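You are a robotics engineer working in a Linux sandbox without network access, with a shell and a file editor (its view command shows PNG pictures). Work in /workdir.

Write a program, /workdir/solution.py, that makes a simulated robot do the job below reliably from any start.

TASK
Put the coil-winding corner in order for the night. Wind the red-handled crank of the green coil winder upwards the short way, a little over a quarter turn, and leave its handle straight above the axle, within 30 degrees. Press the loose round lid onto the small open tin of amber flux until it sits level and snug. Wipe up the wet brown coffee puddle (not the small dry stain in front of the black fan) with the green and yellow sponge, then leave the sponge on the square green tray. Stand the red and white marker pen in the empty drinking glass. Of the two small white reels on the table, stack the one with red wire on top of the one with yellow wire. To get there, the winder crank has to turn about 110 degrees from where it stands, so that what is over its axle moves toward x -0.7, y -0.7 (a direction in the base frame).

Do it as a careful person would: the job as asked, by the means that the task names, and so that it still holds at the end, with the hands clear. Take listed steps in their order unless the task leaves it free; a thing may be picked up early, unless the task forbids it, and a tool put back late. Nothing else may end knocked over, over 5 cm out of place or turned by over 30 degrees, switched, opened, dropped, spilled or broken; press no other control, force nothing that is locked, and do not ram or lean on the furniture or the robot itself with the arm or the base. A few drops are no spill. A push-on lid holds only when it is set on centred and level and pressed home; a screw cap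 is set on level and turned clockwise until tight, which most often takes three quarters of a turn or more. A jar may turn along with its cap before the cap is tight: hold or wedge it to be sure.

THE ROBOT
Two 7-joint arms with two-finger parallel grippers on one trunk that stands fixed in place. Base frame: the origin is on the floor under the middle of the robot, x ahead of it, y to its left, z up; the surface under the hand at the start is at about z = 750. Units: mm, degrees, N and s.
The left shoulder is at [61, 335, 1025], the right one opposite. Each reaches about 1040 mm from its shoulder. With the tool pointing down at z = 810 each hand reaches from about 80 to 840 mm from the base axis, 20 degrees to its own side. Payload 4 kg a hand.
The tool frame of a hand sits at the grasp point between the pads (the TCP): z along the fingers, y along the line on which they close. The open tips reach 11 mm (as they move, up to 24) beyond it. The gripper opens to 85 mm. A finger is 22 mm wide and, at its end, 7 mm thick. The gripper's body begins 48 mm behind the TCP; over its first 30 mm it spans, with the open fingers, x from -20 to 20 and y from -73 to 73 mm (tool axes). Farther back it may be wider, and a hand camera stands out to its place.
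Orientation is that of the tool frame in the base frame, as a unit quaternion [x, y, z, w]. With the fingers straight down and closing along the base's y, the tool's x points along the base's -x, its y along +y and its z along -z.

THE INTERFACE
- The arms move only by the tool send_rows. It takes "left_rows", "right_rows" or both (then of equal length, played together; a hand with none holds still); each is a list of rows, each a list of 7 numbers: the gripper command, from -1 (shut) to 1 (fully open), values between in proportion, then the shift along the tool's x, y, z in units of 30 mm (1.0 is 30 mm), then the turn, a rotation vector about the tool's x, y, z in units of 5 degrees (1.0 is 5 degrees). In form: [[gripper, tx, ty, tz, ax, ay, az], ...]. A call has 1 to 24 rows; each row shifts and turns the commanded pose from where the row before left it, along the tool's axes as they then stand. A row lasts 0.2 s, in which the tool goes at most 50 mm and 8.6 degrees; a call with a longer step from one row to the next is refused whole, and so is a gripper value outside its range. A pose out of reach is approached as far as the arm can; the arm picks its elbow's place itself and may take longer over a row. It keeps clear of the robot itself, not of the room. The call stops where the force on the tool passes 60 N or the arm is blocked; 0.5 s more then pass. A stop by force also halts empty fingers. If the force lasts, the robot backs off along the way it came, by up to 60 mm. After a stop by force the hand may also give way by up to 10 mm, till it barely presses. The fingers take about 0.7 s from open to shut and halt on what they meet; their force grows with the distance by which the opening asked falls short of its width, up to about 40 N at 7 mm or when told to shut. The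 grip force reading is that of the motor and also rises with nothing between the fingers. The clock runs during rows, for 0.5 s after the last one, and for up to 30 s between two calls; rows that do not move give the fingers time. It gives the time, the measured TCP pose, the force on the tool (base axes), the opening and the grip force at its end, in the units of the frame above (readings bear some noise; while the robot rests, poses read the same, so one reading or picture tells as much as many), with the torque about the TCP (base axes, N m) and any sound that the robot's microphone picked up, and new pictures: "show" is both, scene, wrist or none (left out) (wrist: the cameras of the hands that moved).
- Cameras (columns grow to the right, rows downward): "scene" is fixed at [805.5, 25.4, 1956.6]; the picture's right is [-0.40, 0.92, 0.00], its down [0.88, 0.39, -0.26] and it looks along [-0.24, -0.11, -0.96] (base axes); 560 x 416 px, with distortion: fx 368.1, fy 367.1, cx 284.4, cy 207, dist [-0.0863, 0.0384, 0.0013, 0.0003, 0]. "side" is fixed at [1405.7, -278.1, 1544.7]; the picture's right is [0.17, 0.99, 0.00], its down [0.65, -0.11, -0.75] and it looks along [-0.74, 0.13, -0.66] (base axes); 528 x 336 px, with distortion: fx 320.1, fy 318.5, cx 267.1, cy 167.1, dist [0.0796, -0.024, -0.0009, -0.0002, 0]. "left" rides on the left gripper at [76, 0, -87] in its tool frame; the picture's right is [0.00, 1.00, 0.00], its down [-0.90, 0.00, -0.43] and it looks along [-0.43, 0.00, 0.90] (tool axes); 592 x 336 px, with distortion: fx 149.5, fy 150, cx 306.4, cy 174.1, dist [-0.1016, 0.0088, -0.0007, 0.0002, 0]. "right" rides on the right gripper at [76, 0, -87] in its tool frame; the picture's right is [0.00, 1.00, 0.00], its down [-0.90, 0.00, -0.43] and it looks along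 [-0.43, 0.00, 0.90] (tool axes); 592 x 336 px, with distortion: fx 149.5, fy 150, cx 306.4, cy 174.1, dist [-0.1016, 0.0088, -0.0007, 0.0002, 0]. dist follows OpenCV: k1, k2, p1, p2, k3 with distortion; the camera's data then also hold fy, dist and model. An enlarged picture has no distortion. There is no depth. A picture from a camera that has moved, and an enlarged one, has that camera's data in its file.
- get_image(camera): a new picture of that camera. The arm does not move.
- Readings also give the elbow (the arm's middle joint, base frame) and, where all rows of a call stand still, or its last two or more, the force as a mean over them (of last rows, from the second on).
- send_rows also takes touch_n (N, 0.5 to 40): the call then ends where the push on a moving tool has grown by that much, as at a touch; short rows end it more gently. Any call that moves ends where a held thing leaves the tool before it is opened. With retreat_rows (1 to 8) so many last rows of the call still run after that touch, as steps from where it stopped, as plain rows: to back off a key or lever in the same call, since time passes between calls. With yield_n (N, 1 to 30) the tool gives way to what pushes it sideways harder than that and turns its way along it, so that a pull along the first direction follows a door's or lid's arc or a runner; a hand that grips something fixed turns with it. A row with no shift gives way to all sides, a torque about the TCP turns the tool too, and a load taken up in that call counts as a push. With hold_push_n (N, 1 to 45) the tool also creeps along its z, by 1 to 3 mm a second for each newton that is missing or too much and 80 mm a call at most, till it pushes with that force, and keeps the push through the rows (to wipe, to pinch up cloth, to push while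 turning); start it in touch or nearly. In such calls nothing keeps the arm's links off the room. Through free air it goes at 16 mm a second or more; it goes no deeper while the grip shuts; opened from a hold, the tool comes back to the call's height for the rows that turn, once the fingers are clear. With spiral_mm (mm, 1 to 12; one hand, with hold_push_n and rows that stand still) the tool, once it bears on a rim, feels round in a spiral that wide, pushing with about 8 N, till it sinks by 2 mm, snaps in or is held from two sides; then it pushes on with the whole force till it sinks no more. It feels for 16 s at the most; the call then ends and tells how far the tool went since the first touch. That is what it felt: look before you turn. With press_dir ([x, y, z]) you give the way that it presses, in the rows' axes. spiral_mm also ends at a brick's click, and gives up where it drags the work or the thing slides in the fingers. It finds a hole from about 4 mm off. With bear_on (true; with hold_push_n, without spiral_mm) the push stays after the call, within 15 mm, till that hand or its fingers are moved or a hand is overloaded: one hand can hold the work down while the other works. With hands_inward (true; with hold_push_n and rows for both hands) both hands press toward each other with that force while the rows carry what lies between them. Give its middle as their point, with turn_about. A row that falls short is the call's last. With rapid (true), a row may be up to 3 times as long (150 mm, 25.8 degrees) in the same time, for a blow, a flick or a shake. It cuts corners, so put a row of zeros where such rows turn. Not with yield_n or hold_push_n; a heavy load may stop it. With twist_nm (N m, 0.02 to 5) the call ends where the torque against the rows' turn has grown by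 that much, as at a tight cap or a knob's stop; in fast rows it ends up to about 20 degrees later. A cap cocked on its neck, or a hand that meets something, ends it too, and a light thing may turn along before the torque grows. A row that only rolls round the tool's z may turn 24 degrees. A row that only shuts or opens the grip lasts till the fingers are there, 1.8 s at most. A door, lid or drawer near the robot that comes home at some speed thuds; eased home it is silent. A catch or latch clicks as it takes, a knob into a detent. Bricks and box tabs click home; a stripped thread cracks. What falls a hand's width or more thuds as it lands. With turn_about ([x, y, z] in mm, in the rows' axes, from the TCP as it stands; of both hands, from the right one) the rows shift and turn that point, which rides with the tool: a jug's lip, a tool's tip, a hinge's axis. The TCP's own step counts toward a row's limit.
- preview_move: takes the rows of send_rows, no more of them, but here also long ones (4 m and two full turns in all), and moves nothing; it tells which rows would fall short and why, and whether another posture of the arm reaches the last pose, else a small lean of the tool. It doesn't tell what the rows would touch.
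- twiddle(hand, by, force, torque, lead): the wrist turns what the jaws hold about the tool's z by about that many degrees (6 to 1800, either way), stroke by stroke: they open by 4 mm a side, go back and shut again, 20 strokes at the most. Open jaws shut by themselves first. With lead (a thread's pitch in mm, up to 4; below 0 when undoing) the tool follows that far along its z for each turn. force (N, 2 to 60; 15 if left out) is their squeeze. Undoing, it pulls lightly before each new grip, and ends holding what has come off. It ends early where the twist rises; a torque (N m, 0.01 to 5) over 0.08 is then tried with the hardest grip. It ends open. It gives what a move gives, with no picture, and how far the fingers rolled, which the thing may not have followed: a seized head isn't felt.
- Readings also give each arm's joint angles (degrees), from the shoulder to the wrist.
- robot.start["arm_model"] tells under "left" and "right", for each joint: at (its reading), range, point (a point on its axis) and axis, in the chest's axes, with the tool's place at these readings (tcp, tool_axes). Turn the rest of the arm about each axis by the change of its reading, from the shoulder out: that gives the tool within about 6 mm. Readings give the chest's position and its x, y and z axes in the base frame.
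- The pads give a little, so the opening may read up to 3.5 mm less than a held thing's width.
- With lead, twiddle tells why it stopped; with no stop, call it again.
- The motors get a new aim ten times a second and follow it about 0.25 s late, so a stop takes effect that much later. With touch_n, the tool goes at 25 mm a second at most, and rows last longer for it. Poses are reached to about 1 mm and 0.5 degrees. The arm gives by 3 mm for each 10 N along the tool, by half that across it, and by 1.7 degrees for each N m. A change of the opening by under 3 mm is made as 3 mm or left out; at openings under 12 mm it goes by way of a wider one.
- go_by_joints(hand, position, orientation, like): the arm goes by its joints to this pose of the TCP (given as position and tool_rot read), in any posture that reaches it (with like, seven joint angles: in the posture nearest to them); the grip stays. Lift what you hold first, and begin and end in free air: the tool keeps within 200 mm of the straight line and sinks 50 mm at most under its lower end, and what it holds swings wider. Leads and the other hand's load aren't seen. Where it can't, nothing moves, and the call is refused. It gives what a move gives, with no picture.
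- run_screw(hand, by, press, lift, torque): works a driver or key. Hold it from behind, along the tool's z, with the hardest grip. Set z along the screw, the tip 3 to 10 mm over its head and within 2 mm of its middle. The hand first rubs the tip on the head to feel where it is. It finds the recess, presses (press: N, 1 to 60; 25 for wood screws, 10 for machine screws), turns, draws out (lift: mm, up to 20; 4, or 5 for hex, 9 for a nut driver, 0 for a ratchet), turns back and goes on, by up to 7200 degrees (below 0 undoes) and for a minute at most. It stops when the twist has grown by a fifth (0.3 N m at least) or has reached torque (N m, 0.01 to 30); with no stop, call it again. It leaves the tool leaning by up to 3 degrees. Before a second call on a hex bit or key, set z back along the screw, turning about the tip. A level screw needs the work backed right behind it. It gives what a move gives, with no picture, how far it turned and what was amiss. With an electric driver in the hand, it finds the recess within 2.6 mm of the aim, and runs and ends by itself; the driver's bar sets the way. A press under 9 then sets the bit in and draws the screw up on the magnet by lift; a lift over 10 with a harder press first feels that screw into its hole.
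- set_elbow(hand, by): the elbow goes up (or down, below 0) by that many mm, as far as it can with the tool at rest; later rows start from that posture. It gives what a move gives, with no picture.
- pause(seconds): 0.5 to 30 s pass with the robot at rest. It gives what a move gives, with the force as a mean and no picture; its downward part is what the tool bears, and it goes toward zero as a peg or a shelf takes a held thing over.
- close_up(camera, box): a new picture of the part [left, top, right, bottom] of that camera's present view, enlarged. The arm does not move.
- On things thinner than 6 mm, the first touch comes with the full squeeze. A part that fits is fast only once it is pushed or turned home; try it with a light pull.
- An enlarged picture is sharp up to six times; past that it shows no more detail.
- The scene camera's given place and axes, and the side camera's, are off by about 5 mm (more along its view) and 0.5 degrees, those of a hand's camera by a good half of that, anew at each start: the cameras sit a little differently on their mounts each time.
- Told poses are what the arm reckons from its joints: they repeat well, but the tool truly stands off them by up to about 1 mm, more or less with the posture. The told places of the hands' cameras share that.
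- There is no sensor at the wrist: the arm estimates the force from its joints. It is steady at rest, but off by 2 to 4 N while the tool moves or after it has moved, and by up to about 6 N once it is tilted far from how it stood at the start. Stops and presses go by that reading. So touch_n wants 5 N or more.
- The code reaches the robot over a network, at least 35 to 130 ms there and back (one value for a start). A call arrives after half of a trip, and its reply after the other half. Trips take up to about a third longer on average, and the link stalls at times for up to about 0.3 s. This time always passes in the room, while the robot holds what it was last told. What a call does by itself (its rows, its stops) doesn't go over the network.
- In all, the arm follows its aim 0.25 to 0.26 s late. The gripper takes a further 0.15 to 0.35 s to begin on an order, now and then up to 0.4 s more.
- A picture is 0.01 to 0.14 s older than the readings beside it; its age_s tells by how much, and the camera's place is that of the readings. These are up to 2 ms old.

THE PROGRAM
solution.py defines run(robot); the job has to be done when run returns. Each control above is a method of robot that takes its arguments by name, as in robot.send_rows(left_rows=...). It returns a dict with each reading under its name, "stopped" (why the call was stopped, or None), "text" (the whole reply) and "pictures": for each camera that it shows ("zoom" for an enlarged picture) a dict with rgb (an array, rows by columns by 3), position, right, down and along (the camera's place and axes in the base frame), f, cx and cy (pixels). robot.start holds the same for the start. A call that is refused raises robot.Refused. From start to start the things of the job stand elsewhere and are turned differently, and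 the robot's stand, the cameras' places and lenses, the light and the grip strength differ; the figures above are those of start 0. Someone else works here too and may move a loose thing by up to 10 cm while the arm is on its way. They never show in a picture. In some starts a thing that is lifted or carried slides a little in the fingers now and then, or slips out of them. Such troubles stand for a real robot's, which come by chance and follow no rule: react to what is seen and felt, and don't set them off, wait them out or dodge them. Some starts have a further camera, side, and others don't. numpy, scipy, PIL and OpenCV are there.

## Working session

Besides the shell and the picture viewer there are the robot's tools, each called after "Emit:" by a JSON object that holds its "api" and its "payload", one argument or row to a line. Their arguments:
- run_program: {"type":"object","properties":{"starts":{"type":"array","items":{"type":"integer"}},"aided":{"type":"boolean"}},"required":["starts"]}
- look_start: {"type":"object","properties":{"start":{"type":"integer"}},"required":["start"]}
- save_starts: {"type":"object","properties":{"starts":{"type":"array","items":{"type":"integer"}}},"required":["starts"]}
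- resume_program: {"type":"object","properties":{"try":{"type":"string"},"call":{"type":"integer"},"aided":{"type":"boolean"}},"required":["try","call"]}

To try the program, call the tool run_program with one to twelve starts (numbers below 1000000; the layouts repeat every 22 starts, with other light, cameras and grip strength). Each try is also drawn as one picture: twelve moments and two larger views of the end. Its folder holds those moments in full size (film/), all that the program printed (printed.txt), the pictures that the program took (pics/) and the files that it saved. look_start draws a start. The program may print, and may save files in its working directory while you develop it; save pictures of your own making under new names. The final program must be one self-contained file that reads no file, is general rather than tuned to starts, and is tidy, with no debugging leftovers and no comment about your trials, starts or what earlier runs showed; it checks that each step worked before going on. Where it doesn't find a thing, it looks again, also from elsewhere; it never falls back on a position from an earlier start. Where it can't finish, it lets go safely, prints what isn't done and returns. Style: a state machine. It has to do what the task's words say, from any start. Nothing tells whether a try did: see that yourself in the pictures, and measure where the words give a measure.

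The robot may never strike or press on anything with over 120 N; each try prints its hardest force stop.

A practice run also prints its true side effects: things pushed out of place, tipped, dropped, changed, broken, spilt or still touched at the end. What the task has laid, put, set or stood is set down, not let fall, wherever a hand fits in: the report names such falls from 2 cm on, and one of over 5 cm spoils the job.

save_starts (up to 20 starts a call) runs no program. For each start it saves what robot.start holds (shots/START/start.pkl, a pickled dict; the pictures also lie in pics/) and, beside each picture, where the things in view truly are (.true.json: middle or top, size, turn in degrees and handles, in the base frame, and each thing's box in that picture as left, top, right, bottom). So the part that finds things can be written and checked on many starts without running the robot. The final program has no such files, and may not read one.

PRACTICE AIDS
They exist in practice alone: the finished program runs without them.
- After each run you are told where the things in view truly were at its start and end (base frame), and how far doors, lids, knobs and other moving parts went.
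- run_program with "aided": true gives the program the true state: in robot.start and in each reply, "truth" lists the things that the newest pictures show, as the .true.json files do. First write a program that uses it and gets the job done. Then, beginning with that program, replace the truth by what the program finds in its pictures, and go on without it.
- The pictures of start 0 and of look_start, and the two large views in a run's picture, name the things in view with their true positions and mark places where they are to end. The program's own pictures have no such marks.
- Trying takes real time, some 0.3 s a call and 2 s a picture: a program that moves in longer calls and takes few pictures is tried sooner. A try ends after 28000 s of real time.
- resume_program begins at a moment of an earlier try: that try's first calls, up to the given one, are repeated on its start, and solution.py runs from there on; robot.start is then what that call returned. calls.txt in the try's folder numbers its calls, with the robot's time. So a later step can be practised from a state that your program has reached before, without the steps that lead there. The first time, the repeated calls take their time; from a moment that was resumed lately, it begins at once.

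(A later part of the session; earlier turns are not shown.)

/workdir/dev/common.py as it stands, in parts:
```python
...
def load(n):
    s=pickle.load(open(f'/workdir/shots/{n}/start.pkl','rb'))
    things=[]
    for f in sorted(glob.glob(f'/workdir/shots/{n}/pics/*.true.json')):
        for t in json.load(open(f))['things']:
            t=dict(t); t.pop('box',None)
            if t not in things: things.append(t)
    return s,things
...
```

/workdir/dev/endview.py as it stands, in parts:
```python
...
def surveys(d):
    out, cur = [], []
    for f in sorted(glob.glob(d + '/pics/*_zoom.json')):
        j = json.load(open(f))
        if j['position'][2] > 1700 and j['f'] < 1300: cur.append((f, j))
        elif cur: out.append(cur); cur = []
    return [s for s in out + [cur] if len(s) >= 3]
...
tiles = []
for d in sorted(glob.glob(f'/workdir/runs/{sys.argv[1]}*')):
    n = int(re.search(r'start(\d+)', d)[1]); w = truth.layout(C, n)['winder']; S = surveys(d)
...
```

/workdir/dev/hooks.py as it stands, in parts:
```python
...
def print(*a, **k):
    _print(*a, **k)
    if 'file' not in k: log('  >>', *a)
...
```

View /workdir/view/z.png

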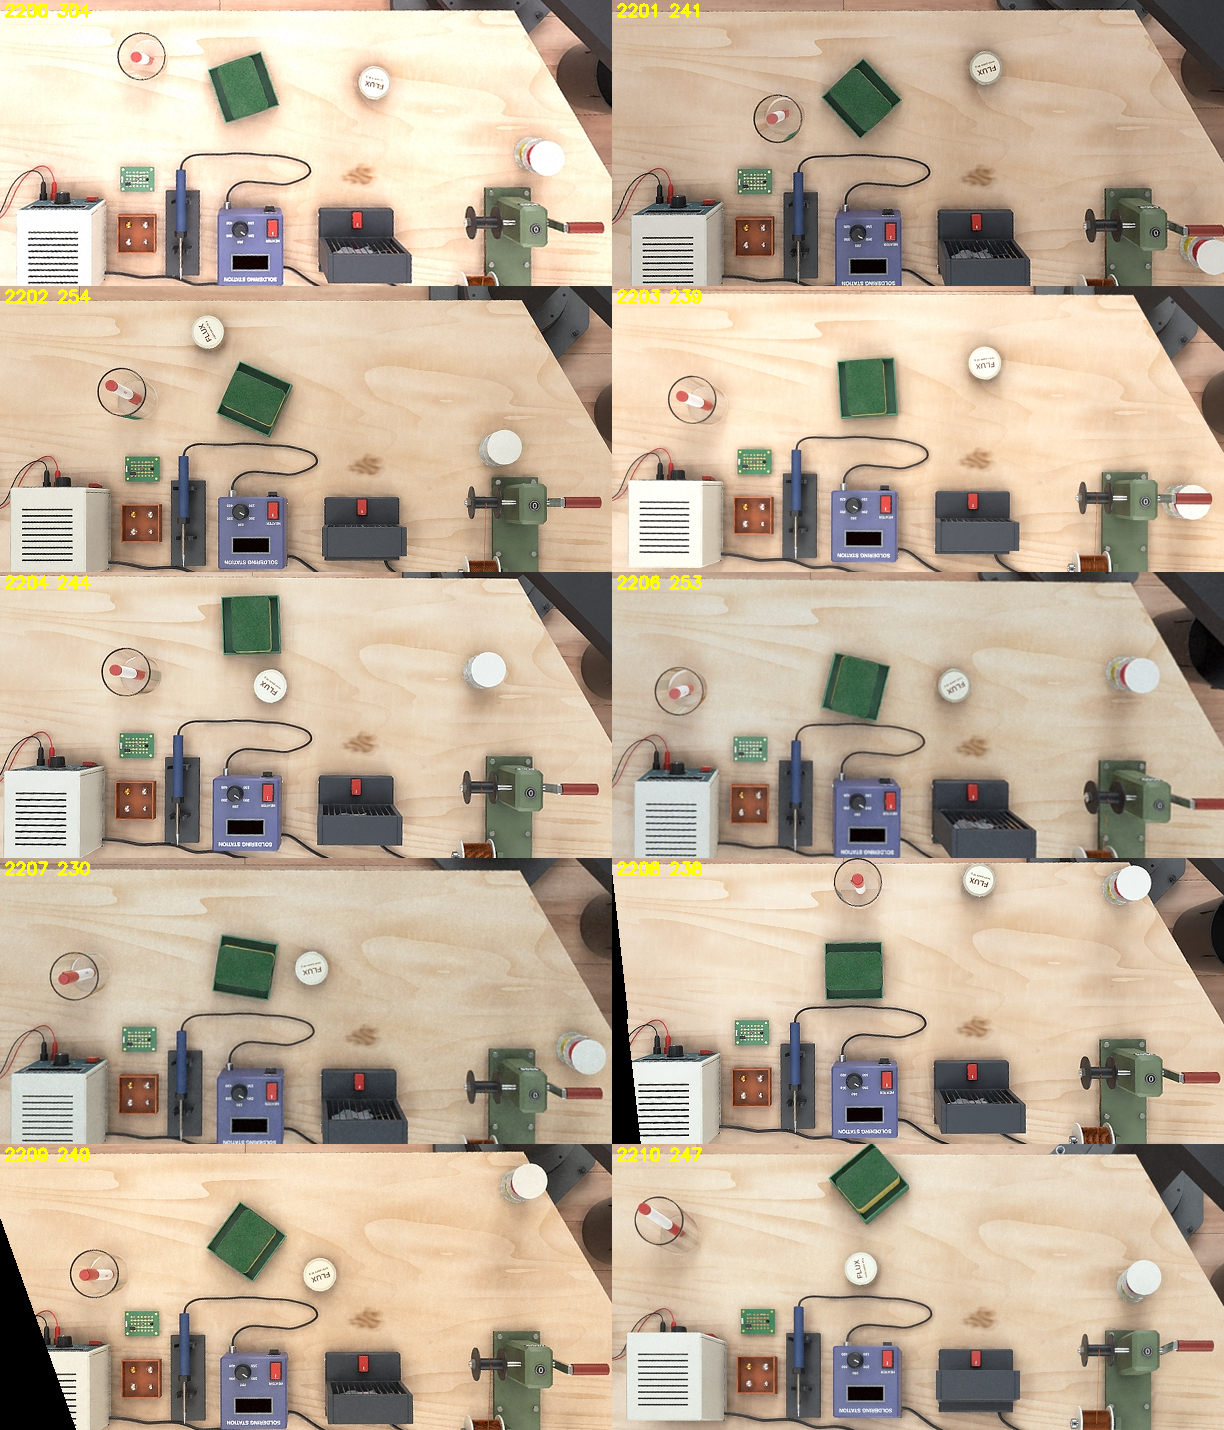

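Emit:
{"api": "run_program", "payload": {
  "starts": [2211,2212,2213,2214,2215,2216,2217,2218,2219,2220,2221]
}}

```text
start 2211: the program ran to its end; ended at 276 s after 208 calls; force stops 0; side effects: none; picture: runs/029_start2211/film.png
truly, at the start (base frame, mm): winder crank middle [490.0, 296.0, 839.0], turned to 70.0 degrees (shut 0.0, open 360.0); flux tin middle [445.0, -87.0, 761.0], turned -127.0 degrees; sponge middle [494.0, 45.0, 766.0]; pin tray middle [654.0, -155.0, 760.0], turned 24.0 degrees; marker pen middle [722.0, -387.0, 759.0], turned -48.0 degrees; rinsing glass middle [792.0, -339.0, 796.0], turned 166.0 degrees; wire reel middle [443.0, 161.0, 768.0], turned -116.0 degrees; wire reel middle [268.0, 105.0, 768.0], turned 49.0 degrees; counter reset button middle [470.0, 301.0, 876.0], slid to -0.0 (shut 0.0, open 2.0); flux tin lid middle [502.0, -134.0, 754.0], turned -45.0 degrees; copper wire spool middle [602.0, 331.0, 812.0], turned to 0.0 degrees (shut 0.0, open 360.0); fan rotor middle [697.0, 146.0, 842.0], turned to 0.0 degrees (shut 0.0, open 360.0); soldering iron cord middle [733.0, -80.0, 757.0]; soldering station heater switch middle [771.0, 10.0, 829.0], turned to 8.0 degrees (shut 8.0, open -8.0); fume fan middle [689.0, 138.0, 829.0], turned -45.0 degrees; fume fan switch middle [663.0, 112.0, 780.0], turned to 8.0 degrees (shut 8.0, open -8.0)
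truly, at the end (base frame, mm): winder crank middle [479.0, 285.0, 862.0], turned to 179.5 degrees (shut 0.0, open 360.0); flux tin middle [445.0, -86.0, 761.0], turned -127.0 degrees; sponge middle [651.0, -154.0, 768.0]; pin tray middle [652.0, -156.0, 760.0], turned 24.0 degrees; marker pen middle [788.0, -343.0, 829.0], turned 52.0 degrees; rinsing glass middle [792.0, -339.0, 796.0], turned 166.0 degrees; wire reel middle [268.0, 106.0, 804.0], turned -134.0 degrees; wire reel middle [268.0, 105.0, 768.0], turned 49.0 degrees; counter reset button middle [470.0, 301.0, 876.0], slid to -0.0 (shut 0.0, open 2.0); alcohol dispenser middle [544.0, 502.0, 793.0], turned -45.0 degrees; copper wire spool middle [602.0, 331.0, 812.0], turned to 25.8 degrees (shut 0.0, open 360.0); fume fan plug middle [685.0, 500.0, 795.0], turned -45.0 degrees; fume fan cord middle [663.0, 348.0, 762.0]
truly, parts that move: winder crank turns from 0 (shut) to 360 (open) degrees: 70 at the start, 69.9 to 179.5 on the way, 179.5 at the end; counter reset button slides from 0 (shut) to 2 (open) mm: -0 at the start, -0 to -0 on the way, -0 at the end; copper wire spool turns from 0 (shut) to 360 (open) degrees: 0 at the start, 0 to 25.8 on the way, 25.8 at the end; fan rotor turns from 0 (shut) to 360 (open) degrees: 0 at the start, 0 to 0 on the way, 0 at the end; soldering station heater switch turns from 8 (shut) to -8 (open) degrees: 8 at the start, 8 to 8 on the way, 8 at the end; fume fan switch turns from 8 (shut) to -8 (open) degrees: 8 at the start, 8 to 8 on the way, 8 at the end; heat dial turns from -120 (shut) to 120 (open) degrees: -60 at the start, -60 to -60 on the way, -60 at the end; volts dial turns from -120 (shut) to 120 (open) degrees: 0 at the start, 0 to 0 on the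 way, 0 at the end

start 2212: the program ran to its end; ended at 377 s after 260 calls; force stops 0; side effects: none; picture: runs/029_start2212/film.png
truly, at the start (base frame, mm): winder crank middle [606.0, 363.0, 839.0], turned to 70.0 degrees (shut 0.0, open 360.0); flux tin middle [411.0, 78.0, 761.0], turned -92.0 degrees; sponge middle [456.0, 184.0, 766.0]; pin tray middle [314.0, -104.0, 760.0], turned 94.0 degrees; marker pen middle [384.0, -403.0, 759.0], turned -17.0 degrees; rinsing glass middle [404.0, -275.0, 796.0], turned -14.0 degrees; wire reel middle [617.0, 311.0, 768.0], turned 162.0 degrees; wire reel middle [303.0, 373.0, 768.0], turned -139.0 degrees; counter reset button middle [595.0, 380.0, 876.0], slid to -0.0 (shut 0.0, open 2.0); flux tin lid middle [310.0, 50.0, 754.0], turned -90.0 degrees; soldering station heater switch middle [603.0, -38.0, 829.0], turned to 8.0 degrees (shut 8.0, open -8.0); soldering iron cord middle [511.0, -75.0, 757.0]; heat dial middle [605.0, -92.0, 834.0], turned to -60.0 degrees (shut -120.0, open 120.0); soldering station power switch middle [576.0, -42.0, 786.0], turned to 8.0 degrees (shut 8.0, open -8.0); fan rotor middle [646.0, 110.0, 842.0], turned to 0.0 degrees (shut 0.0, open 360.0); fume fan switch middle [598.0, 110.0, 780.0], turned to 8.0 degrees (shut 8.0, open -8.0)
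truly, at the end (base frame, mm): winder crank middle [590.0, 363.0, 862.0], turned to 178.7 degrees (shut 0.0, open 360.0); flux tin middle [411.0, 78.0, 761.0], turned -92.0 degrees; sponge middle [317.0, -105.0, 768.0]; pin tray middle [317.0, -104.0, 760.0], turned 94.0 degrees; marker pen middle [404.0, -276.0, 829.0], turned -72.0 degrees; rinsing glass middle [404.0, -275.0, 796.0], turned -14.0 degrees; wire reel middle [303.0, 372.0, 804.0], turned -157.0 degrees; wire reel middle [303.0, 373.0, 768.0], turned -139.0 degrees; counter reset button middle [595.0, 380.0, 876.0], slid to -0.0 (shut 0.0, open 2.0); arm switch middle [535.0, -578.0, 800.0], turned to 8.0 degrees (shut 8.0, open -8.0); auto switch middle [535.0, -612.0, 800.0], turned to 8.0 degrees (shut 8.0, open -8.0); driver power plug middle [603.0, -576.0, 817.0], turned -90.0 degrees; volts dial middle [556.0, -394.0, 805.0], turned to 0.0 degrees (shut -120.0, open 120.0); power lead middle [570.0, -512.0, 788.0]; power lead middle [568.0, -501.0, 786.0]; fire button middle [535.0, -647.0, 797.0], slid to -0.0 (shut 0.0, open 2.0)
truly, parts that move: winder crank turns from 0 (shut) to 360 (open) degrees: 70 at the start, 69.9 to 180 on the way, 178.7 at the end; counter reset button slides from 0 (shut) to 2 (open) mm: -0 at the start, -0 to -0 on the way, -0 at the end; soldering station heater switch turns from 8 (shut) to -8 (open) degrees: 8 at the start, 8 to 8 on the way, 8 at the end; heat dial turns from -120 (shut) to 120 (open) degrees: -60 at the start, -60 to -60 on the way, -60 at the end; soldering station power switch turns from 8 (shut) to -8 (open) degrees: 8 at the start, 8 to 8 on the way, 8 at the end; fan rotor turns from 0 (shut) to 360 (open) degrees: 0 at the start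, 0 to 0 on the way, 0 at the end; fume fan switch turns from 8 (shut) to -8 (open) degrees: 8 at the start, 8 to 8 on the way, 8 at the end; arm switch turns from 8 (shut) to -8 (open) degrees: 8 at the start, 8 to 8 on the way, 8 at the end
SEARCH: there is no clear way for the left hand

start 2213: the program ran to its end; ended at 299 s after 216 calls; force stops 0; side effects: none; picture: runs/029_start2213/film.png
truly, at the start (base frame, mm): winder crank middle [656.0, 313.0, 839.0], turned to 70.0 degrees (shut 0.0, open 360.0); flux tin middle [455.0, 19.0, 761.0], turned 103.0 degrees; sponge middle [500.0, 120.0, 766.0]; pin tray middle [443.0, -149.0, 760.0], turned 73.0 degrees; marker pen middle [477.0, -492.0, 759.0], turned 40.0 degrees; rinsing glass middle [496.0, -384.0, 796.0], turned 179.0 degrees; wire reel middle [535.0, 306.0, 768.0], turned 169.0 degrees; wire reel middle [413.0, 289.0, 768.0], turned -111.0 degrees; counter reset button middle [645.0, 330.0, 876.0], slid to -0.0 (shut 0.0, open 2.0); heat dial middle [655.0, -142.0, 834.0], turned to -60.0 degrees (shut -120.0, open 120.0); soldering station heater switch middle [653.0, -88.0, 829.0], turned to 8.0 degrees (shut 8.0, open -8.0); soldering iron cord middle [561.0, -125.0, 757.0]; flux tin lid middle [360.0, 0.0, 754.0], turned -90.0 degrees; soldering iron middle [654.0, -245.0, 790.0], turned -90.0 degrees; soldering station middle [684.0, -125.0, 787.0], turned -90.0 degrees; fan rotor middle [696.0, 60.0, 842.0], turned to 0.0 degrees (shut 0.0, open 360.0)
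truly, at the end (base frame, mm): winder crank middle [639.0, 313.0, 862.0], turned to 184.6 degrees (shut 0.0, open 360.0); flux tin middle [455.0, 19.0, 761.0], turned 103.0 degrees; sponge middle [444.0, -150.0, 768.0]; pin tray middle [443.0, -150.0, 760.0], turned 73.0 degrees; marker pen middle [497.0, -381.0, 829.0], turned -92.0 degrees; rinsing glass middle [496.0, -384.0, 796.0], turned 179.0 degrees; wire reel middle [413.0, 289.0, 804.0], turned 131.0 degrees; wire reel middle [413.0, 289.0, 768.0], turned -111.0 degrees; volts dial middle [606.0, -444.0, 805.0], turned to 0.0 degrees (shut -120.0, open 120.0); counter reset button middle [645.0, 330.0, 876.0], slid to -0.0 (shut 0.0, open 2.0); arm switch middle [585.0, -628.0, 800.0], turned to 8.0 degrees (shut 8.0, open -8.0); banana plug middle [598.0, -487.0, 770.0], turned -90.0 degrees; power lead middle [618.0, -551.0, 786.0]; banana plug middle [598.0, -468.0, 770.0], turned -90.0 degrees; power lead middle [620.0, -562.0, 788.0]; auto switch middle [585.0, -662.0, 800.0], turned to 8.0 degrees (shut 8.0, open -8.0)
truly, parts that move: winder crank turns from 0 (shut) to 360 (open) degrees: 70 at the start, 69.9 to 184.6 on the way, 184.6 at the end; counter reset button slides from 0 (shut) to 2 (open) mm: -0 at the start, -0 to -0 on the way, -0 at the end; heat dial turns from -120 (shut) to 120 (open) degrees: -60 at the start, -60 to -60 on the way, -60 at the end; soldering station heater switch turns from 8 (shut) to -8 (open) degrees: 8 at the start, 8 to 8 on the way, 8 at the end; fan rotor turns from 0 (shut) to 360 (open) degrees: 0 at the start, 0 to 0 on the way, 0 at the end; soldering station power switch turns from 8 (shut) to -8 (open) degrees: 8 at the start, 8 to 8 on the way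, 8 at the end; volts dial turns from -120 (shut) to 120 (open) degrees: 0 at the start, 0 to 0 on the way, 0 at the end; arm switch turns from 8 (shut) to -8 (open) degrees: 8 at the start, 8 to 8 on the way, 8 at the end

start 2214: the program ran to its end; ended at 358 s after 257 calls; force stops 0; side effects: none; picture: runs/029_start2214/film.png
truly, at the start (base frame, mm): winder crank middle [561.0, 297.0, 839.0], turned to 70.0 degrees (shut 0.0, open 360.0); flux tin middle [633.0, -32.0, 761.0], turned -133.0 degrees; sponge middle [587.0, 50.0, 766.0]; pin tray middle [715.0, -181.0, 760.0], turned -48.0 degrees; marker pen middle [882.0, -396.0, 759.0], turned 178.0 degrees; rinsing glass middle [915.0, -280.0, 796.0], turned 134.0 degrees; wire reel middle [663.0, 87.0, 768.0], turned -31.0 degrees; wire reel middle [498.0, 433.0, 768.0], turned -69.0 degrees; counter reset button middle [541.0, 301.0, 876.0], slid to -0.0 (shut 0.0, open 2.0); copper wire spool middle [673.0, 331.0, 812.0], turned to 0.0 degrees (shut 0.0, open 360.0); fan rotor middle [768.0, 146.0, 842.0], turned to 0.0 degrees (shut 0.0, open 360.0); flux tin lid middle [573.0, -134.0, 754.0], turned -45.0 degrees
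truly, at the end (base frame, mm): winder crank middle [549.0, 285.0, 862.0], turned to 181.9 degrees (shut 0.0, open 360.0); flux tin middle [634.0, -31.0, 761.0], turned -133.0 degrees; sponge middle [714.0, -181.0, 768.0]; pin tray middle [715.0, -182.0, 760.0], turned -49.0 degrees; marker pen middle [914.0, -278.0, 829.0], turned 36.0 degrees; rinsing glass middle [915.0, -280.0, 796.0], turned 134.0 degrees; wire reel middle [498.0, 433.0, 804.0], turned 75.0 degrees; wire reel middle [498.0, 433.0, 768.0], turned -69.0 degrees; counter reset button middle [541.0, 301.0, 876.0], slid to -0.0 (shut 0.0, open 2.0); alcohol dispenser middle [615.0, 502.0, 793.0], turned -45.0 degrees; copper wire spool middle [673.0, 331.0, 812.0], turned to 27.3 degrees (shut 0.0, open 360.0); fume fan plug middle [756.0, 500.0, 795.0], turned -45.0 degrees
truly, parts that move: winder crank turns from 0 (shut) to 360 (open) degrees: 70 at the start, 69.6 to 181.9 on the way, 181.9 at the end; counter reset button slides from 0 (shut) to 2 (open) mm: -0 at the start, -0 to -0 on the way, -0 at the end; copper wire spool turns from 0 (shut) to 360 (open) degrees: 0 at the start, 0 to 27.3 on the way, 27.3 at the end; fan rotor turns from 0 (shut) to 360 (open) degrees: 0 at the start, 0 to 0 on the way, 0 at the end; fume fan switch turns from 8 (shut) to -8 (open) degrees: 8 at the start, 8 to 8 on the way, 8 at the end; soldering station heater switch turns from 8 (shut) to -8 (open) degrees: 8 at the start, 8 to 8 on the way, 8 at the end; heat dial turns from -120 (shut) to 120 (open) degrees: -60 at the start, -60 to -60 on the way, -60 at the end; volts dial turns from -120 (shut) to 120 (open) degrees: 0 at the start, 0 to 0 on the way, 0 at the end
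TAKE_PEN: the fingers met something beside the pen

start 2215: the program ran to its end; ended at 319 s after 237 calls; force stops 0; side effects: none; picture: runs/029_start2215/film.png
truly, at the start (base frame, mm): winder crank middle [556.0, -187.0, 839.0], turned to 70.0 degrees (shut 0.0, open 360.0); flux tin middle [447.0, -476.0, 761.0], turned 8.0 degrees; sponge middle [405.0, -362.0, 766.0]; pin tray middle [325.0, -638.0, 760.0], turned 174.0 degrees; marker pen middle [369.0, -796.0, 759.0], turned 78.0 degrees; rinsing glass middle [336.0, -942.0, 796.0], turned 96.0 degrees; wire reel middle [250.0, -414.0, 768.0], turned 173.0 degrees; wire reel middle [631.0, -79.0, 768.0], turned 150.0 degrees; counter reset button middle [545.0, -170.0, 876.0], slid to -0.0 (shut 0.0, open 2.0); alcohol dispenser middle [740.0, -80.0, 793.0], turned -90.0 degrees; copper wire spool middle [660.0, -242.0, 812.0], turned to 0.0 degrees (shut 0.0, open 360.0); soldering station heater switch middle [553.0, -588.0, 829.0], turned to 8.0 degrees (shut 8.0, open -8.0); fan rotor middle [596.0, -440.0, 842.0], turned to 0.0 degrees (shut 0.0, open 360.0); heat dial middle [555.0, -642.0, 834.0], turned to -60.0 degrees (shut -120.0, open 120.0); soldering station power switch middle [526.0, -592.0, 786.0], turned to 8.0 degrees (shut 8.0, open -8.0); flux tin lid middle [260.0, -500.0, 754.0], turned -90.0 degrees
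truly, at the end (base frame, mm): winder crank middle [540.0, -187.0, 862.0], turned to 179.5 degrees (shut 0.0, open 360.0); flux tin middle [447.0, -475.0, 761.0], turned 8.0 degrees; sponge middle [326.0, -637.0, 768.0]; pin tray middle [326.0, -638.0, 760.0], turned 174.0 degrees; marker pen middle [335.0, -942.0, 829.0], turned -131.0 degrees; rinsing glass middle [336.0, -942.0, 796.0], turned 96.0 degrees; wire reel middle [630.0, -79.0, 804.0], turned -152.0 degrees; wire reel middle [631.0, -79.0, 768.0], turned 150.0 degrees; soldering station heater switch middle [553.0, -588.0, 829.0], turned to 8.0 degrees (shut 8.0, open -8.0); fan rotor middle [596.0, -440.0, 842.0], turned to 0.0 degrees (shut 0.0, open 360.0); heat dial middle [555.0, -642.0, 834.0], turned to -60.0 degrees (shut -120.0, open 120.0); flux tin lid middle [447.0, -475.0, 771.0], turned -108.0 degrees; soldering station power switch middle [526.0, -592.0, 786.0], turned to 8.0 degrees (shut 8.0, open -8.0); fume fan switch middle [548.0, -440.0, 780.0], turned to 8.0 degrees (shut 8.0, open -8.0); fume fan middle [585.0, -440.0, 829.0], turned -90.0 degrees; soldering iron cord middle [461.0, -625.0, 757.0]
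truly, parts that move: winder crank turns from 0 (shut) to 360 (open) degrees: 70 at the start, 70 to 179.5 on the way, 179.5 at the end; counter reset button slides from 0 (shut) to 2 (open) mm: -0 at the start, -0 to -0 on the way, -0 at the end; copper wire spool turns from 0 (shut) to 360 (open) degrees: 0 at the start, 0 to 27.3 on the way, 27.3 at the end; soldering station heater switch turns from 8 (shut) to -8 (open) degrees: 8 at the start, 8 to 8 on the way, 8 at the end; fan rotor turns from 0 (shut) to 360 (open) degrees: 0 at the start, 0 to 0 on the way, 0 at the end; heat dial turns from -120 (shut) to 120 (open) degrees: -60 at the start, -60 to -60 on the way, -60 at the end; soldering station power switch turns from 8 (shut) to -8 (open) degrees: 8 at the start, 8 to 8 on the way, 8 at the end; fume fan switch turns from 8 (shut) to -8 (open) degrees: 8 at the start, 8 to 8 on the way, 8 at the end

start 2216: the program ran to its end; ended at 384 s after 275 calls; force stops 0; side effects: none; picture: runs/029_start2216/film.png
truly, at the start (base frame, mm): winder crank middle [806.0, 163.0, 839.0], turned to 70.0 degrees (shut 0.0, open 360.0); flux tin middle [649.0, -134.0, 761.0], turned 94.0 degrees; sponge middle [656.0, -19.0, 766.0]; pin tray middle [559.0, -284.0, 760.0], turned -115.0 degrees; marker pen middle [576.0, -566.0, 759.0], turned 46.0 degrees; rinsing glass middle [529.0, -418.0, 796.0], turned -25.0 degrees; wire reel middle [828.0, 90.0, 768.0], turned 121.0 degrees; wire reel middle [847.0, 337.0, 768.0], turned -173.0 degrees; flux tin lid middle [510.0, -150.0, 754.0], turned -90.0 degrees; soldering iron cord middle [711.0, -275.0, 757.0]
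truly, at the end (base frame, mm): winder crank middle [789.0, 163.0, 862.0], turned to 183.2 degrees (shut 0.0, open 360.0); flux tin middle [651.0, -133.0, 761.0], turned 96.0 degrees; sponge middle [560.0, -286.0, 768.0]; pin tray middle [559.0, -285.0, 760.0], turned -115.0 degrees; marker pen middle [531.0, -415.0, 829.0], turned -81.0 degrees; rinsing glass middle [529.0, -418.0, 796.0], turned -24.0 degrees; wire reel middle [847.0, 337.0, 804.0], turned 79.0 degrees; wire reel middle [847.0, 337.0, 768.0], turned -173.0 degrees
truly, parts that move: winder crank turns from 0 (shut) to 360 (open) degrees: 70 at the start, 69.6 to 183.2 on the way, 183.2 at the end; heat dial turns from -120 (shut) to 120 (open) degrees: -60 at the start, -60 to -60 on the way, -60 at the end; soldering station heater switch turns from 8 (shut) to -8 (open) degrees: 8 at the start, 8 to 8 on the way, 8 at the end; fan rotor turns from 0 (shut) to 360 (open) degrees: 0 at the start, 0 to 0 on the way, 0 at the end; soldering station power switch turns from 8 (shut) to -8 (open) degrees: 8 at the start, 8 to 8 on the way, 8 at the end; counter reset button slides from 0 (shut) to 2 (open) mm: -0 at the start, -0 to -0 on the way, -0 at the end; copper wire spool turns from 0 (shut) to 360 (open) degrees: 0 at the start, 0 to 27.8 on the way, 27.8 at the end; fume fan switch turns from 8 (shut) to -8 (open) degrees: 8 at the start, 8 to 8 on the way, 8 at the end

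start 2217: the program ran to its end; ended at 333 s after 223 calls; force stops 0; side effects: none; picture: runs/029_start2217/film.png
truly, at the start (base frame, mm): winder crank middle [525.0, 261.0, 839.0], turned to 70.0 degrees (shut 0.0, open 360.0); flux tin middle [636.0, -126.0, 761.0], turned 106.0 degrees; sponge middle [552.0, 14.0, 766.0]; pin tray middle [662.0, -268.0, 760.0], turned 46.0 degrees; marker pen middle [799.0, -451.0, 759.0], turned -94.0 degrees; rinsing glass middle [893.0, -341.0, 796.0], turned 10.0 degrees; wire reel middle [285.0, 15.0, 768.0], turned -168.0 degrees; wire reel middle [428.0, 332.0, 768.0], turned -177.0 degrees; counter reset button middle [505.0, 265.0, 876.0], slid to -0.0 (shut 0.0, open 2.0); flux tin lid middle [537.0, -169.0, 754.0], turned -45.0 degrees; copper wire spool middle [638.0, 296.0, 812.0], turned to 0.0 degrees (shut 0.0, open 360.0); fan rotor middle [733.0, 111.0, 842.0], turned to 0.0 degrees (shut 0.0, open 360.0)
truly, at the end (base frame, mm): winder crank middle [514.0, 250.0, 862.0], turned to 181.6 degrees (shut 0.0, open 360.0); flux tin middle [637.0, -127.0, 761.0], turned 107.0 degrees; sponge middle [661.0, -270.0, 768.0]; pin tray middle [661.0, -270.0, 760.0], turned 46.0 degrees; marker pen middle [893.0, -343.0, 829.0], turned 53.0 degrees; rinsing glass middle [893.0, -341.0, 796.0], turned 10.0 degrees; wire reel middle [428.0, 334.0, 804.0], turned -111.0 degrees; wire reel middle [428.0, 332.0, 768.0], turned -177.0 degrees; counter reset button middle [505.0, 265.0, 876.0], slid to -0.0 (shut 0.0, open 2.0); alcohol dispenser middle [580.0, 467.0, 793.0], turned -45.0 degrees; copper wire spool middle [638.0, 296.0, 812.0], turned to 26.7 degrees (shut 0.0, open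 360.0); fume fan plug middle [720.0, 465.0, 795.0], turned -45.0 degrees
truly, parts that move: winder crank turns from 0 (shut) to 360 (open) degrees: 70 at the start, 69.9 to 181.6 on the way, 181.6 at the end; counter reset button slides from 0 (shut) to 2 (open) mm: -0 at the start, -0 to -0 on the way, -0 at the end; copper wire spool turns from 0 (shut) to 360 (open) degrees: 0 at the start, 0 to 26.7 on the way, 26.7 at the end; fan rotor turns from 0 (shut) to 360 (open) degrees: 0 at the start, 0 to 0 on the way, 0 at the end; fume fan switch turns from 8 (shut) to -8 (open) degrees: 8 at the start, 8 to 8 on the way, 8 at the end; soldering station heater switch turns from 8 (shut) to -8 (open) degrees: 8 at the start, 8 to 8 on the way, 8 at the end; heat dial turns from -120 (shut) to 120 (open) degrees: -60 at the start, -60 to -60 on the way, -60 at the end; volts dial turns from -120 (shut) to 120 (open) degrees: 0 at the start, 0 to 0 on the way, 0 at the end

start 2218: the program ran to its end; ended at 310 s after 226 calls; force stops 0; side effects: none; picture: runs/029_start2218/film.png
truly, at the start (base frame, mm): winder crank middle [525.0, 261.0, 839.0], turned to 70.0 degrees (shut 0.0, open 360.0); flux tin middle [470.0, -120.0, 761.0], turned -91.0 degrees; sponge middle [564.0, 36.0, 766.0]; pin tray middle [671.0, -254.0, 760.0], turned 156.0 degrees; marker pen middle [771.0, -434.0, 759.0], turned 133.0 degrees; rinsing glass middle [844.0, -334.0, 796.0], turned 105.0 degrees; wire reel middle [619.0, 200.0, 768.0], turned -153.0 degrees; wire reel middle [404.0, 302.0, 768.0], turned -91.0 degrees; flux tin lid middle [537.0, -169.0, 754.0], turned -45.0 degrees; counter reset button middle [505.0, 265.0, 876.0], slid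 to -0.0 (shut 0.0, open 2.0)
truly, at the end (base frame, mm): winder crank middle [513.0, 249.0, 862.0], turned to 185.9 degrees (shut 0.0, open 360.0); flux tin middle [471.0, -120.0, 761.0], turned -89.0 degrees; sponge middle [669.0, -255.0, 768.0]; pin tray middle [670.0, -253.0, 760.0], turned 156.0 degrees; marker pen middle [844.0, -335.0, 829.0], turned 50.0 degrees; rinsing glass middle [844.0, -334.0, 796.0], turned 105.0 degrees; wire reel middle [404.0, 303.0, 804.0], turned 136.0 degrees; wire reel middle [404.0, 302.0, 768.0], turned -91.0 degrees; counter reset button middle [505.0, 265.0, 876.0], slid to -0.0 (shut 0.0, open 2.0); alcohol dispenser middle [580.0, 467.0, 793.0], turned -45.0 degrees; copper wire spool middle [638.0, 296.0, 812.0], turned to 27.6 degrees (shut 0.0, open 360.0); fume fan plug middle [720.0, 465.0, 795.0], turned -45.0 degrees
truly, parts that move: winder crank turns from 0 (shut) to 360 (open) degrees: 70 at the start, 69.6 to 185.9 on the way, 185.9 at the end; counter reset button slides from 0 (shut) to 2 (open) mm: -0 at the start, -0 to -0 on the way, -0 at the end; copper wire spool turns from 0 (shut) to 360 (open) degrees: 0 at the start, 0 to 27.6 on the way, 27.6 at the end; fan rotor turns from 0 (shut) to 360 (open) degrees: 0 at the start, 0 to 0 on the way, 0 at the end; fume fan switch turns from 8 (shut) to -8 (open) degrees: 8 at the start, 8 to 8 on the way, 8 at the end; heat dial turns from -120 (shut) to 120 (open) degrees: -60 at the start, -60 to -60 on the way, -60 at the end; soldering station heater switch turns from 8 (shut) to -8 (open) degrees: 8 at the start, 8 to 8 on the way, 8 at the end; soldering station power switch turns from 8 (shut) to -8 (open) degrees: 8 at the start, 8 to 8 on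 the way, 8 at the end

start 2219: the program ran to its end; ended at 308 s after 225 calls; force stops 0; side effects: none; picture: runs/029_start2219/film.png
truly, at the start (base frame, mm): winder crank middle [525.0, 261.0, 839.0], turned to 70.0 degrees (shut 0.0, open 360.0); flux tin middle [585.0, -68.0, 761.0], turned -91.0 degrees; sponge middle [561.0, 37.0, 766.0]; pin tray middle [687.0, -220.0, 760.0], turned -157.0 degrees; marker pen middle [646.0, -348.0, 759.0], turned -52.0 degrees; rinsing glass middle [916.0, -468.0, 796.0], turned -34.0 degrees; wire reel middle [496.0, 105.0, 768.0], turned 35.0 degrees; wire reel middle [337.0, 234.0, 768.0], turned 98.0 degrees; counter reset button middle [505.0, 265.0, 876.0], slid to -0.0 (shut 0.0, open 2.0); flux tin lid middle [537.0, -169.0, 754.0], turned -45.0 degrees; copper wire spool middle [638.0, 296.0, 812.0], turned to 0.0 degrees (shut 0.0, open 360.0)
truly, at the end (base frame, mm): winder crank middle [514.0, 250.0, 862.0], turned to 178.0 degrees (shut 0.0, open 360.0); flux tin middle [586.0, -69.0, 761.0], turned -91.0 degrees; sponge middle [686.0, -221.0, 768.0]; pin tray middle [686.0, -221.0, 760.0], turned -157.0 degrees; marker pen middle [916.0, -470.0, 829.0], turned -43.0 degrees; rinsing glass middle [916.0, -468.0, 796.0], turned -34.0 degrees; wire reel middle [338.0, 234.0, 804.0], turned 77.0 degrees; wire reel middle [337.0, 234.0, 768.0], turned 98.0 degrees; counter reset button middle [505.0, 265.0, 876.0], slid to -0.0 (shut 0.0, open 2.0); alcohol dispenser middle [580.0, 467.0, 793.0], turned -45.0 degrees; copper wire spool middle [638.0, 296.0, 812.0], turned to 24.5 degrees (shut 0.0, open 360.0); fume fan plug middle [720.0, 465.0, 795.0], turned -45.0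 degrees
truly, parts that move: winder crank turns from 0 (shut) to 360 (open) degrees: 70 at the start, 70 to 178 on the way, 178 at the end; counter reset button slides from 0 (shut) to 2 (open) mm: -0 at the start, -0 to -0 on the way, -0 at the end; copper wire spool turns from 0 (shut) to 360 (open) degrees: 0 at the start, 0 to 24.5 on the way, 24.5 at the end; fan rotor turns from 0 (shut) to 360 (open) degrees: 0 at the start, 0 to 0 on the way, 0 at the end; fume fan switch turns from 8 (shut) to -8 (open) degrees: 8 at the start, 8 to 8 on the way, 8 at the end; soldering station heater switch turns from 8 (shut) to -8 (open) degrees: 8 at the start, 8 to 8 on the way, 8 at the end; heat dial turns from -120 (shut) to 120 (open) degrees: -60 at the start, -60 to -60 on the way, -60 at the end; volts dial turns from -120 (shut) to 120 (open) degrees: 0 at the start, 0 to 0 on the way, 0 at the end

start 2220: the program ran to its end; ended at 284 s after 211 calls; force stops 0; side effects: none; picture: runs/029_start2220/film.png
truly, at the start (base frame, mm): winder crank middle [606.0, 263.0, 839.0], turned to 70.0 degrees (shut 0.0, open 360.0); flux tin middle [496.0, -34.0, 761.0], turned 172.0 degrees; sponge middle [516.0, 76.0, 766.0]; pin tray middle [390.0, -171.0, 760.0], turned 20.0 degrees; marker pen middle [394.0, -528.0, 759.0], turned -27.0 degrees; rinsing glass middle [363.0, -423.0, 796.0], turned -89.0 degrees; wire reel middle [514.0, 216.0, 768.0], turned -4.0 degrees; wire reel middle [449.0, 350.0, 768.0], turned -133.0 degrees; soldering station heater switch middle [603.0, -138.0, 829.0], turned to 8.0 degrees (shut 8.0, open -8.0); heat dial middle [605.0, -192.0, 834.0], turned to -60.0 degrees (shut -120.0, open 120.0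); fan rotor middle [646.0, 10.0, 842.0], turned to 0.0 degrees (shut 0.0, open 360.0); soldering iron cord middle [511.0, -175.0, 757.0]; fume fan switch middle [598.0, 10.0, 780.0], turned to 8.0 degrees (shut 8.0, open -8.0); flux tin lid middle [310.0, -50.0, 754.0], turned -90.0 degrees; fume fan middle [635.0, 10.0, 829.0], turned -90.0 degrees; counter reset button middle [595.0, 280.0, 876.0], slid to -0.0 (shut 0.0, open 2.0)
truly, at the end (base frame, mm): winder crank middle [589.0, 263.0, 862.0], turned to 184.2 degrees (shut 0.0, open 360.0); flux tin middle [497.0, -35.0, 761.0], turned 172.0 degrees; sponge middle [390.0, -172.0, 768.0]; pin tray middle [390.0, -172.0, 760.0], turned 20.0 degrees; marker pen middle [366.0, -423.0, 829.0], turned 89.0 degrees; rinsing glass middle [363.0, -423.0, 796.0], turned -89.0 degrees; wire reel middle [448.0, 349.0, 804.0], turned 41.0 degrees; wire reel middle [449.0, 350.0, 768.0], turned -133.0 degrees; volts dial middle [556.0, -494.0, 805.0], turned to 0.0 degrees (shut -120.0, open 120.0); banana plug middle [548.0, -518.0, 770.0], turned -90.0 degrees; supply power switch middle [561.0, -449.0, 780.0], turned to 8.0 degrees (shut 8.0, open -8.0); banana plug middle [548.0, -537.0, 770.0], turned -90.0 degrees; bench power supply middle [629.0, -490.0, 812.0], turned -90.0 degrees; power lead middle [568.0, -601.0, 786.0]; power lead middle [570.0, -612.0, 788.0]; counter reset button middle [595.0, 280.0, 876.0], slid to -0.0 (shut 0.0, open 2.0)
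truly, parts that move: winder crank turns from 0 (shut) to 360 (open) degrees: 70 at the start, 69.9 to 184.2 on the way, 184.2 at the end; soldering station heater switch turns from 8 (shut) to -8 (open) degrees: 8 at the start, 8 to 8 on the way, 8 at the end; heat dial turns from -120 (shut) to 120 (open) degrees: -60 at the start, -60 to -60 on the way, -60 at the end; fan rotor turns from 0 (shut) to 360 (open) degrees: 0 at the start, 0 to 0 on the way, 0 at the end; fume fan switch turns from 8 (shut) to -8 (open) degrees: 8 at the start, 8 to 8 on the way, 8 at the end; counter reset button slides from 0 (shut) to 2 (open) mm: -0 at the start, -0 to -0 on the way, -0 at the end; soldering station power switch turns from 8 (shut) to -8 (open) degrees: 8 at the start, 8 to 8 on the way, 8 at the end; volts dial turns from -120 (shut) to 120 (open) degrees: 0 at the start, 0 to 0 on the way, 0 at the end

start 2221: the program ran to its end; ended at 351 s after 245 calls; force stops 0; side effects: none; picture: runs/029_start2221/film.png
truly, at the start (base frame, mm): winder crank middle [525.0, 261.0, 839.0], turned to 70.0 degrees (shut 0.0, open 360.0); flux tin middle [516.0, -72.0, 761.0], turned -60.0 degrees; sponge middle [568.0, 21.0, 766.0]; pin tray middle [694.0, -238.0, 760.0], turned 106.0 degrees; marker pen middle [696.0, -394.0, 759.0], turned -47.0 degrees; rinsing glass middle [907.0, -403.0, 796.0], turned 102.0 degrees; wire reel middle [568.0, 203.0, 768.0], turned -97.0 degrees; wire reel middle [385.0, 340.0, 768.0], turned -68.0 degrees; counter reset button middle [505.0, 265.0, 876.0], slid to -0.0 (shut 0.0, open 2.0); flux tin lid middle [537.0, -169.0, 754.0], turned -45.0 degrees; copper wire spool middle [638.0, 296.0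, 812.0], turned to 0.0 degrees (shut 0.0, open 360.0); fan rotor middle [733.0, 111.0, 842.0], turned to 0.0 degrees (shut 0.0, open 360.0)
truly, at the end (base frame, mm): winder crank middle [514.0, 250.0, 862.0], turned to 181.5 degrees (shut 0.0, open 360.0); flux tin middle [516.0, -72.0, 761.0], turned -60.0 degrees; sponge middle [691.0, -237.0, 768.0]; pin tray middle [692.0, -239.0, 760.0], turned 106.0 degrees; marker pen middle [906.0, -402.0, 829.0], turned 23.0 degrees; rinsing glass middle [907.0, -403.0, 796.0], turned 102.0 degrees; wire reel middle [421.0, 382.0, 804.0], turned 64.0 degrees; wire reel middle [421.0, 383.0, 768.0], turned -68.0 degrees; counter reset button middle [505.0, 265.0, 876.0], slid to -0.0 (shut 0.0, open 2.0); alcohol dispenser middle [580.0, 467.0, 793.0], turned -45.0 degrees; copper wire spool middle [638.0, 296.0, 812.0], turned to 26.5 degrees (shut 0.0, open 360.0); fume fan plug middle [720.0, 465.0, 795.0], turned -45.0 degrees
truly, parts that move: winder crank turns from 0 (shut) to 360 (open) degrees: 70 at the start, 69.9 to 181.5 on the way, 181.5 at the end; counter reset button slides from 0 (shut) to 2 (open) mm: -0 at the start, -0 to -0 on the way, -0 at the end; copper wire spool turns from 0 (shut) to 360 (open) degrees: 0 at the start, 0 to 26.5 on the way, 26.5 at the end; fan rotor turns from 0 (shut) to 360 (open) degrees: 0 at the start, 0 to 0 on the way, 0 at the end; fume fan switch turns from 8 (shut) to -8 (open) degrees: 8 at the start, 8 to 8 on the way, 8 at the end; heat dial turns from -120 (shut) to 120 (open) degrees: -60 at the start, -60 to -60 on the way, -60 at the end; soldering station heater switch turns from 8 (shut) to -8 (open) degrees: 8 at the start, 8 to 8 on the way, 8 at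 the end; soldering station power switch turns from 8 (shut) to -8 (open) degrees: 8 at the start, 8 to 8 on the way, 8 at the end
```

```bash
cd /workdir/dev; python3 - <<'EOF'
import glob, json
for s in (2205,):
    for f in sorted(glob.glob(f'/workdir/runs/026_start{s}/pics/*_zoom.json'))[-8:]:
        j=json.load(open(f)); print(f[-14:], j['position'], j['f'])
EOF
sed -i "s/j\['position'\]\[2\] > 1700 and j\['f'\] < 1300/j['position'][2] > 1500 and j['f'] < 1700/; s/for d in sorted(glob.glob(f'\/workdir\/runs\/{sys.argv\[1\]}\*')):/for d in sorted(x for p in sys.argv[1].split(',') for x in glob.glob(f'\/workdir\/runs\/{p}*')):/" endview.py; python3 endview.py 026_start2205,029
```

```text
/242_zoom.json [311.8, -161.9, 926.5] 590.5
/249_zoom.json [312.0, -161.0, 997.4] 699.1
/253_zoom.json [876.5, -542.1, 2265.1] 1368.3
/254_zoom.json [876.5, -542.1, 2265.1] 1344.8
/256_zoom.json [876.5, -542.1, 2265.1] 1384.2
/257_zoom.json [876.5, -542.1, 2265.1] 1362.4
/258_zoom.json [876.5, -542.1, 2265.1] 1360.1
/259_zoom.json [876.5, -542.1, 2265.1] 1336.2
```

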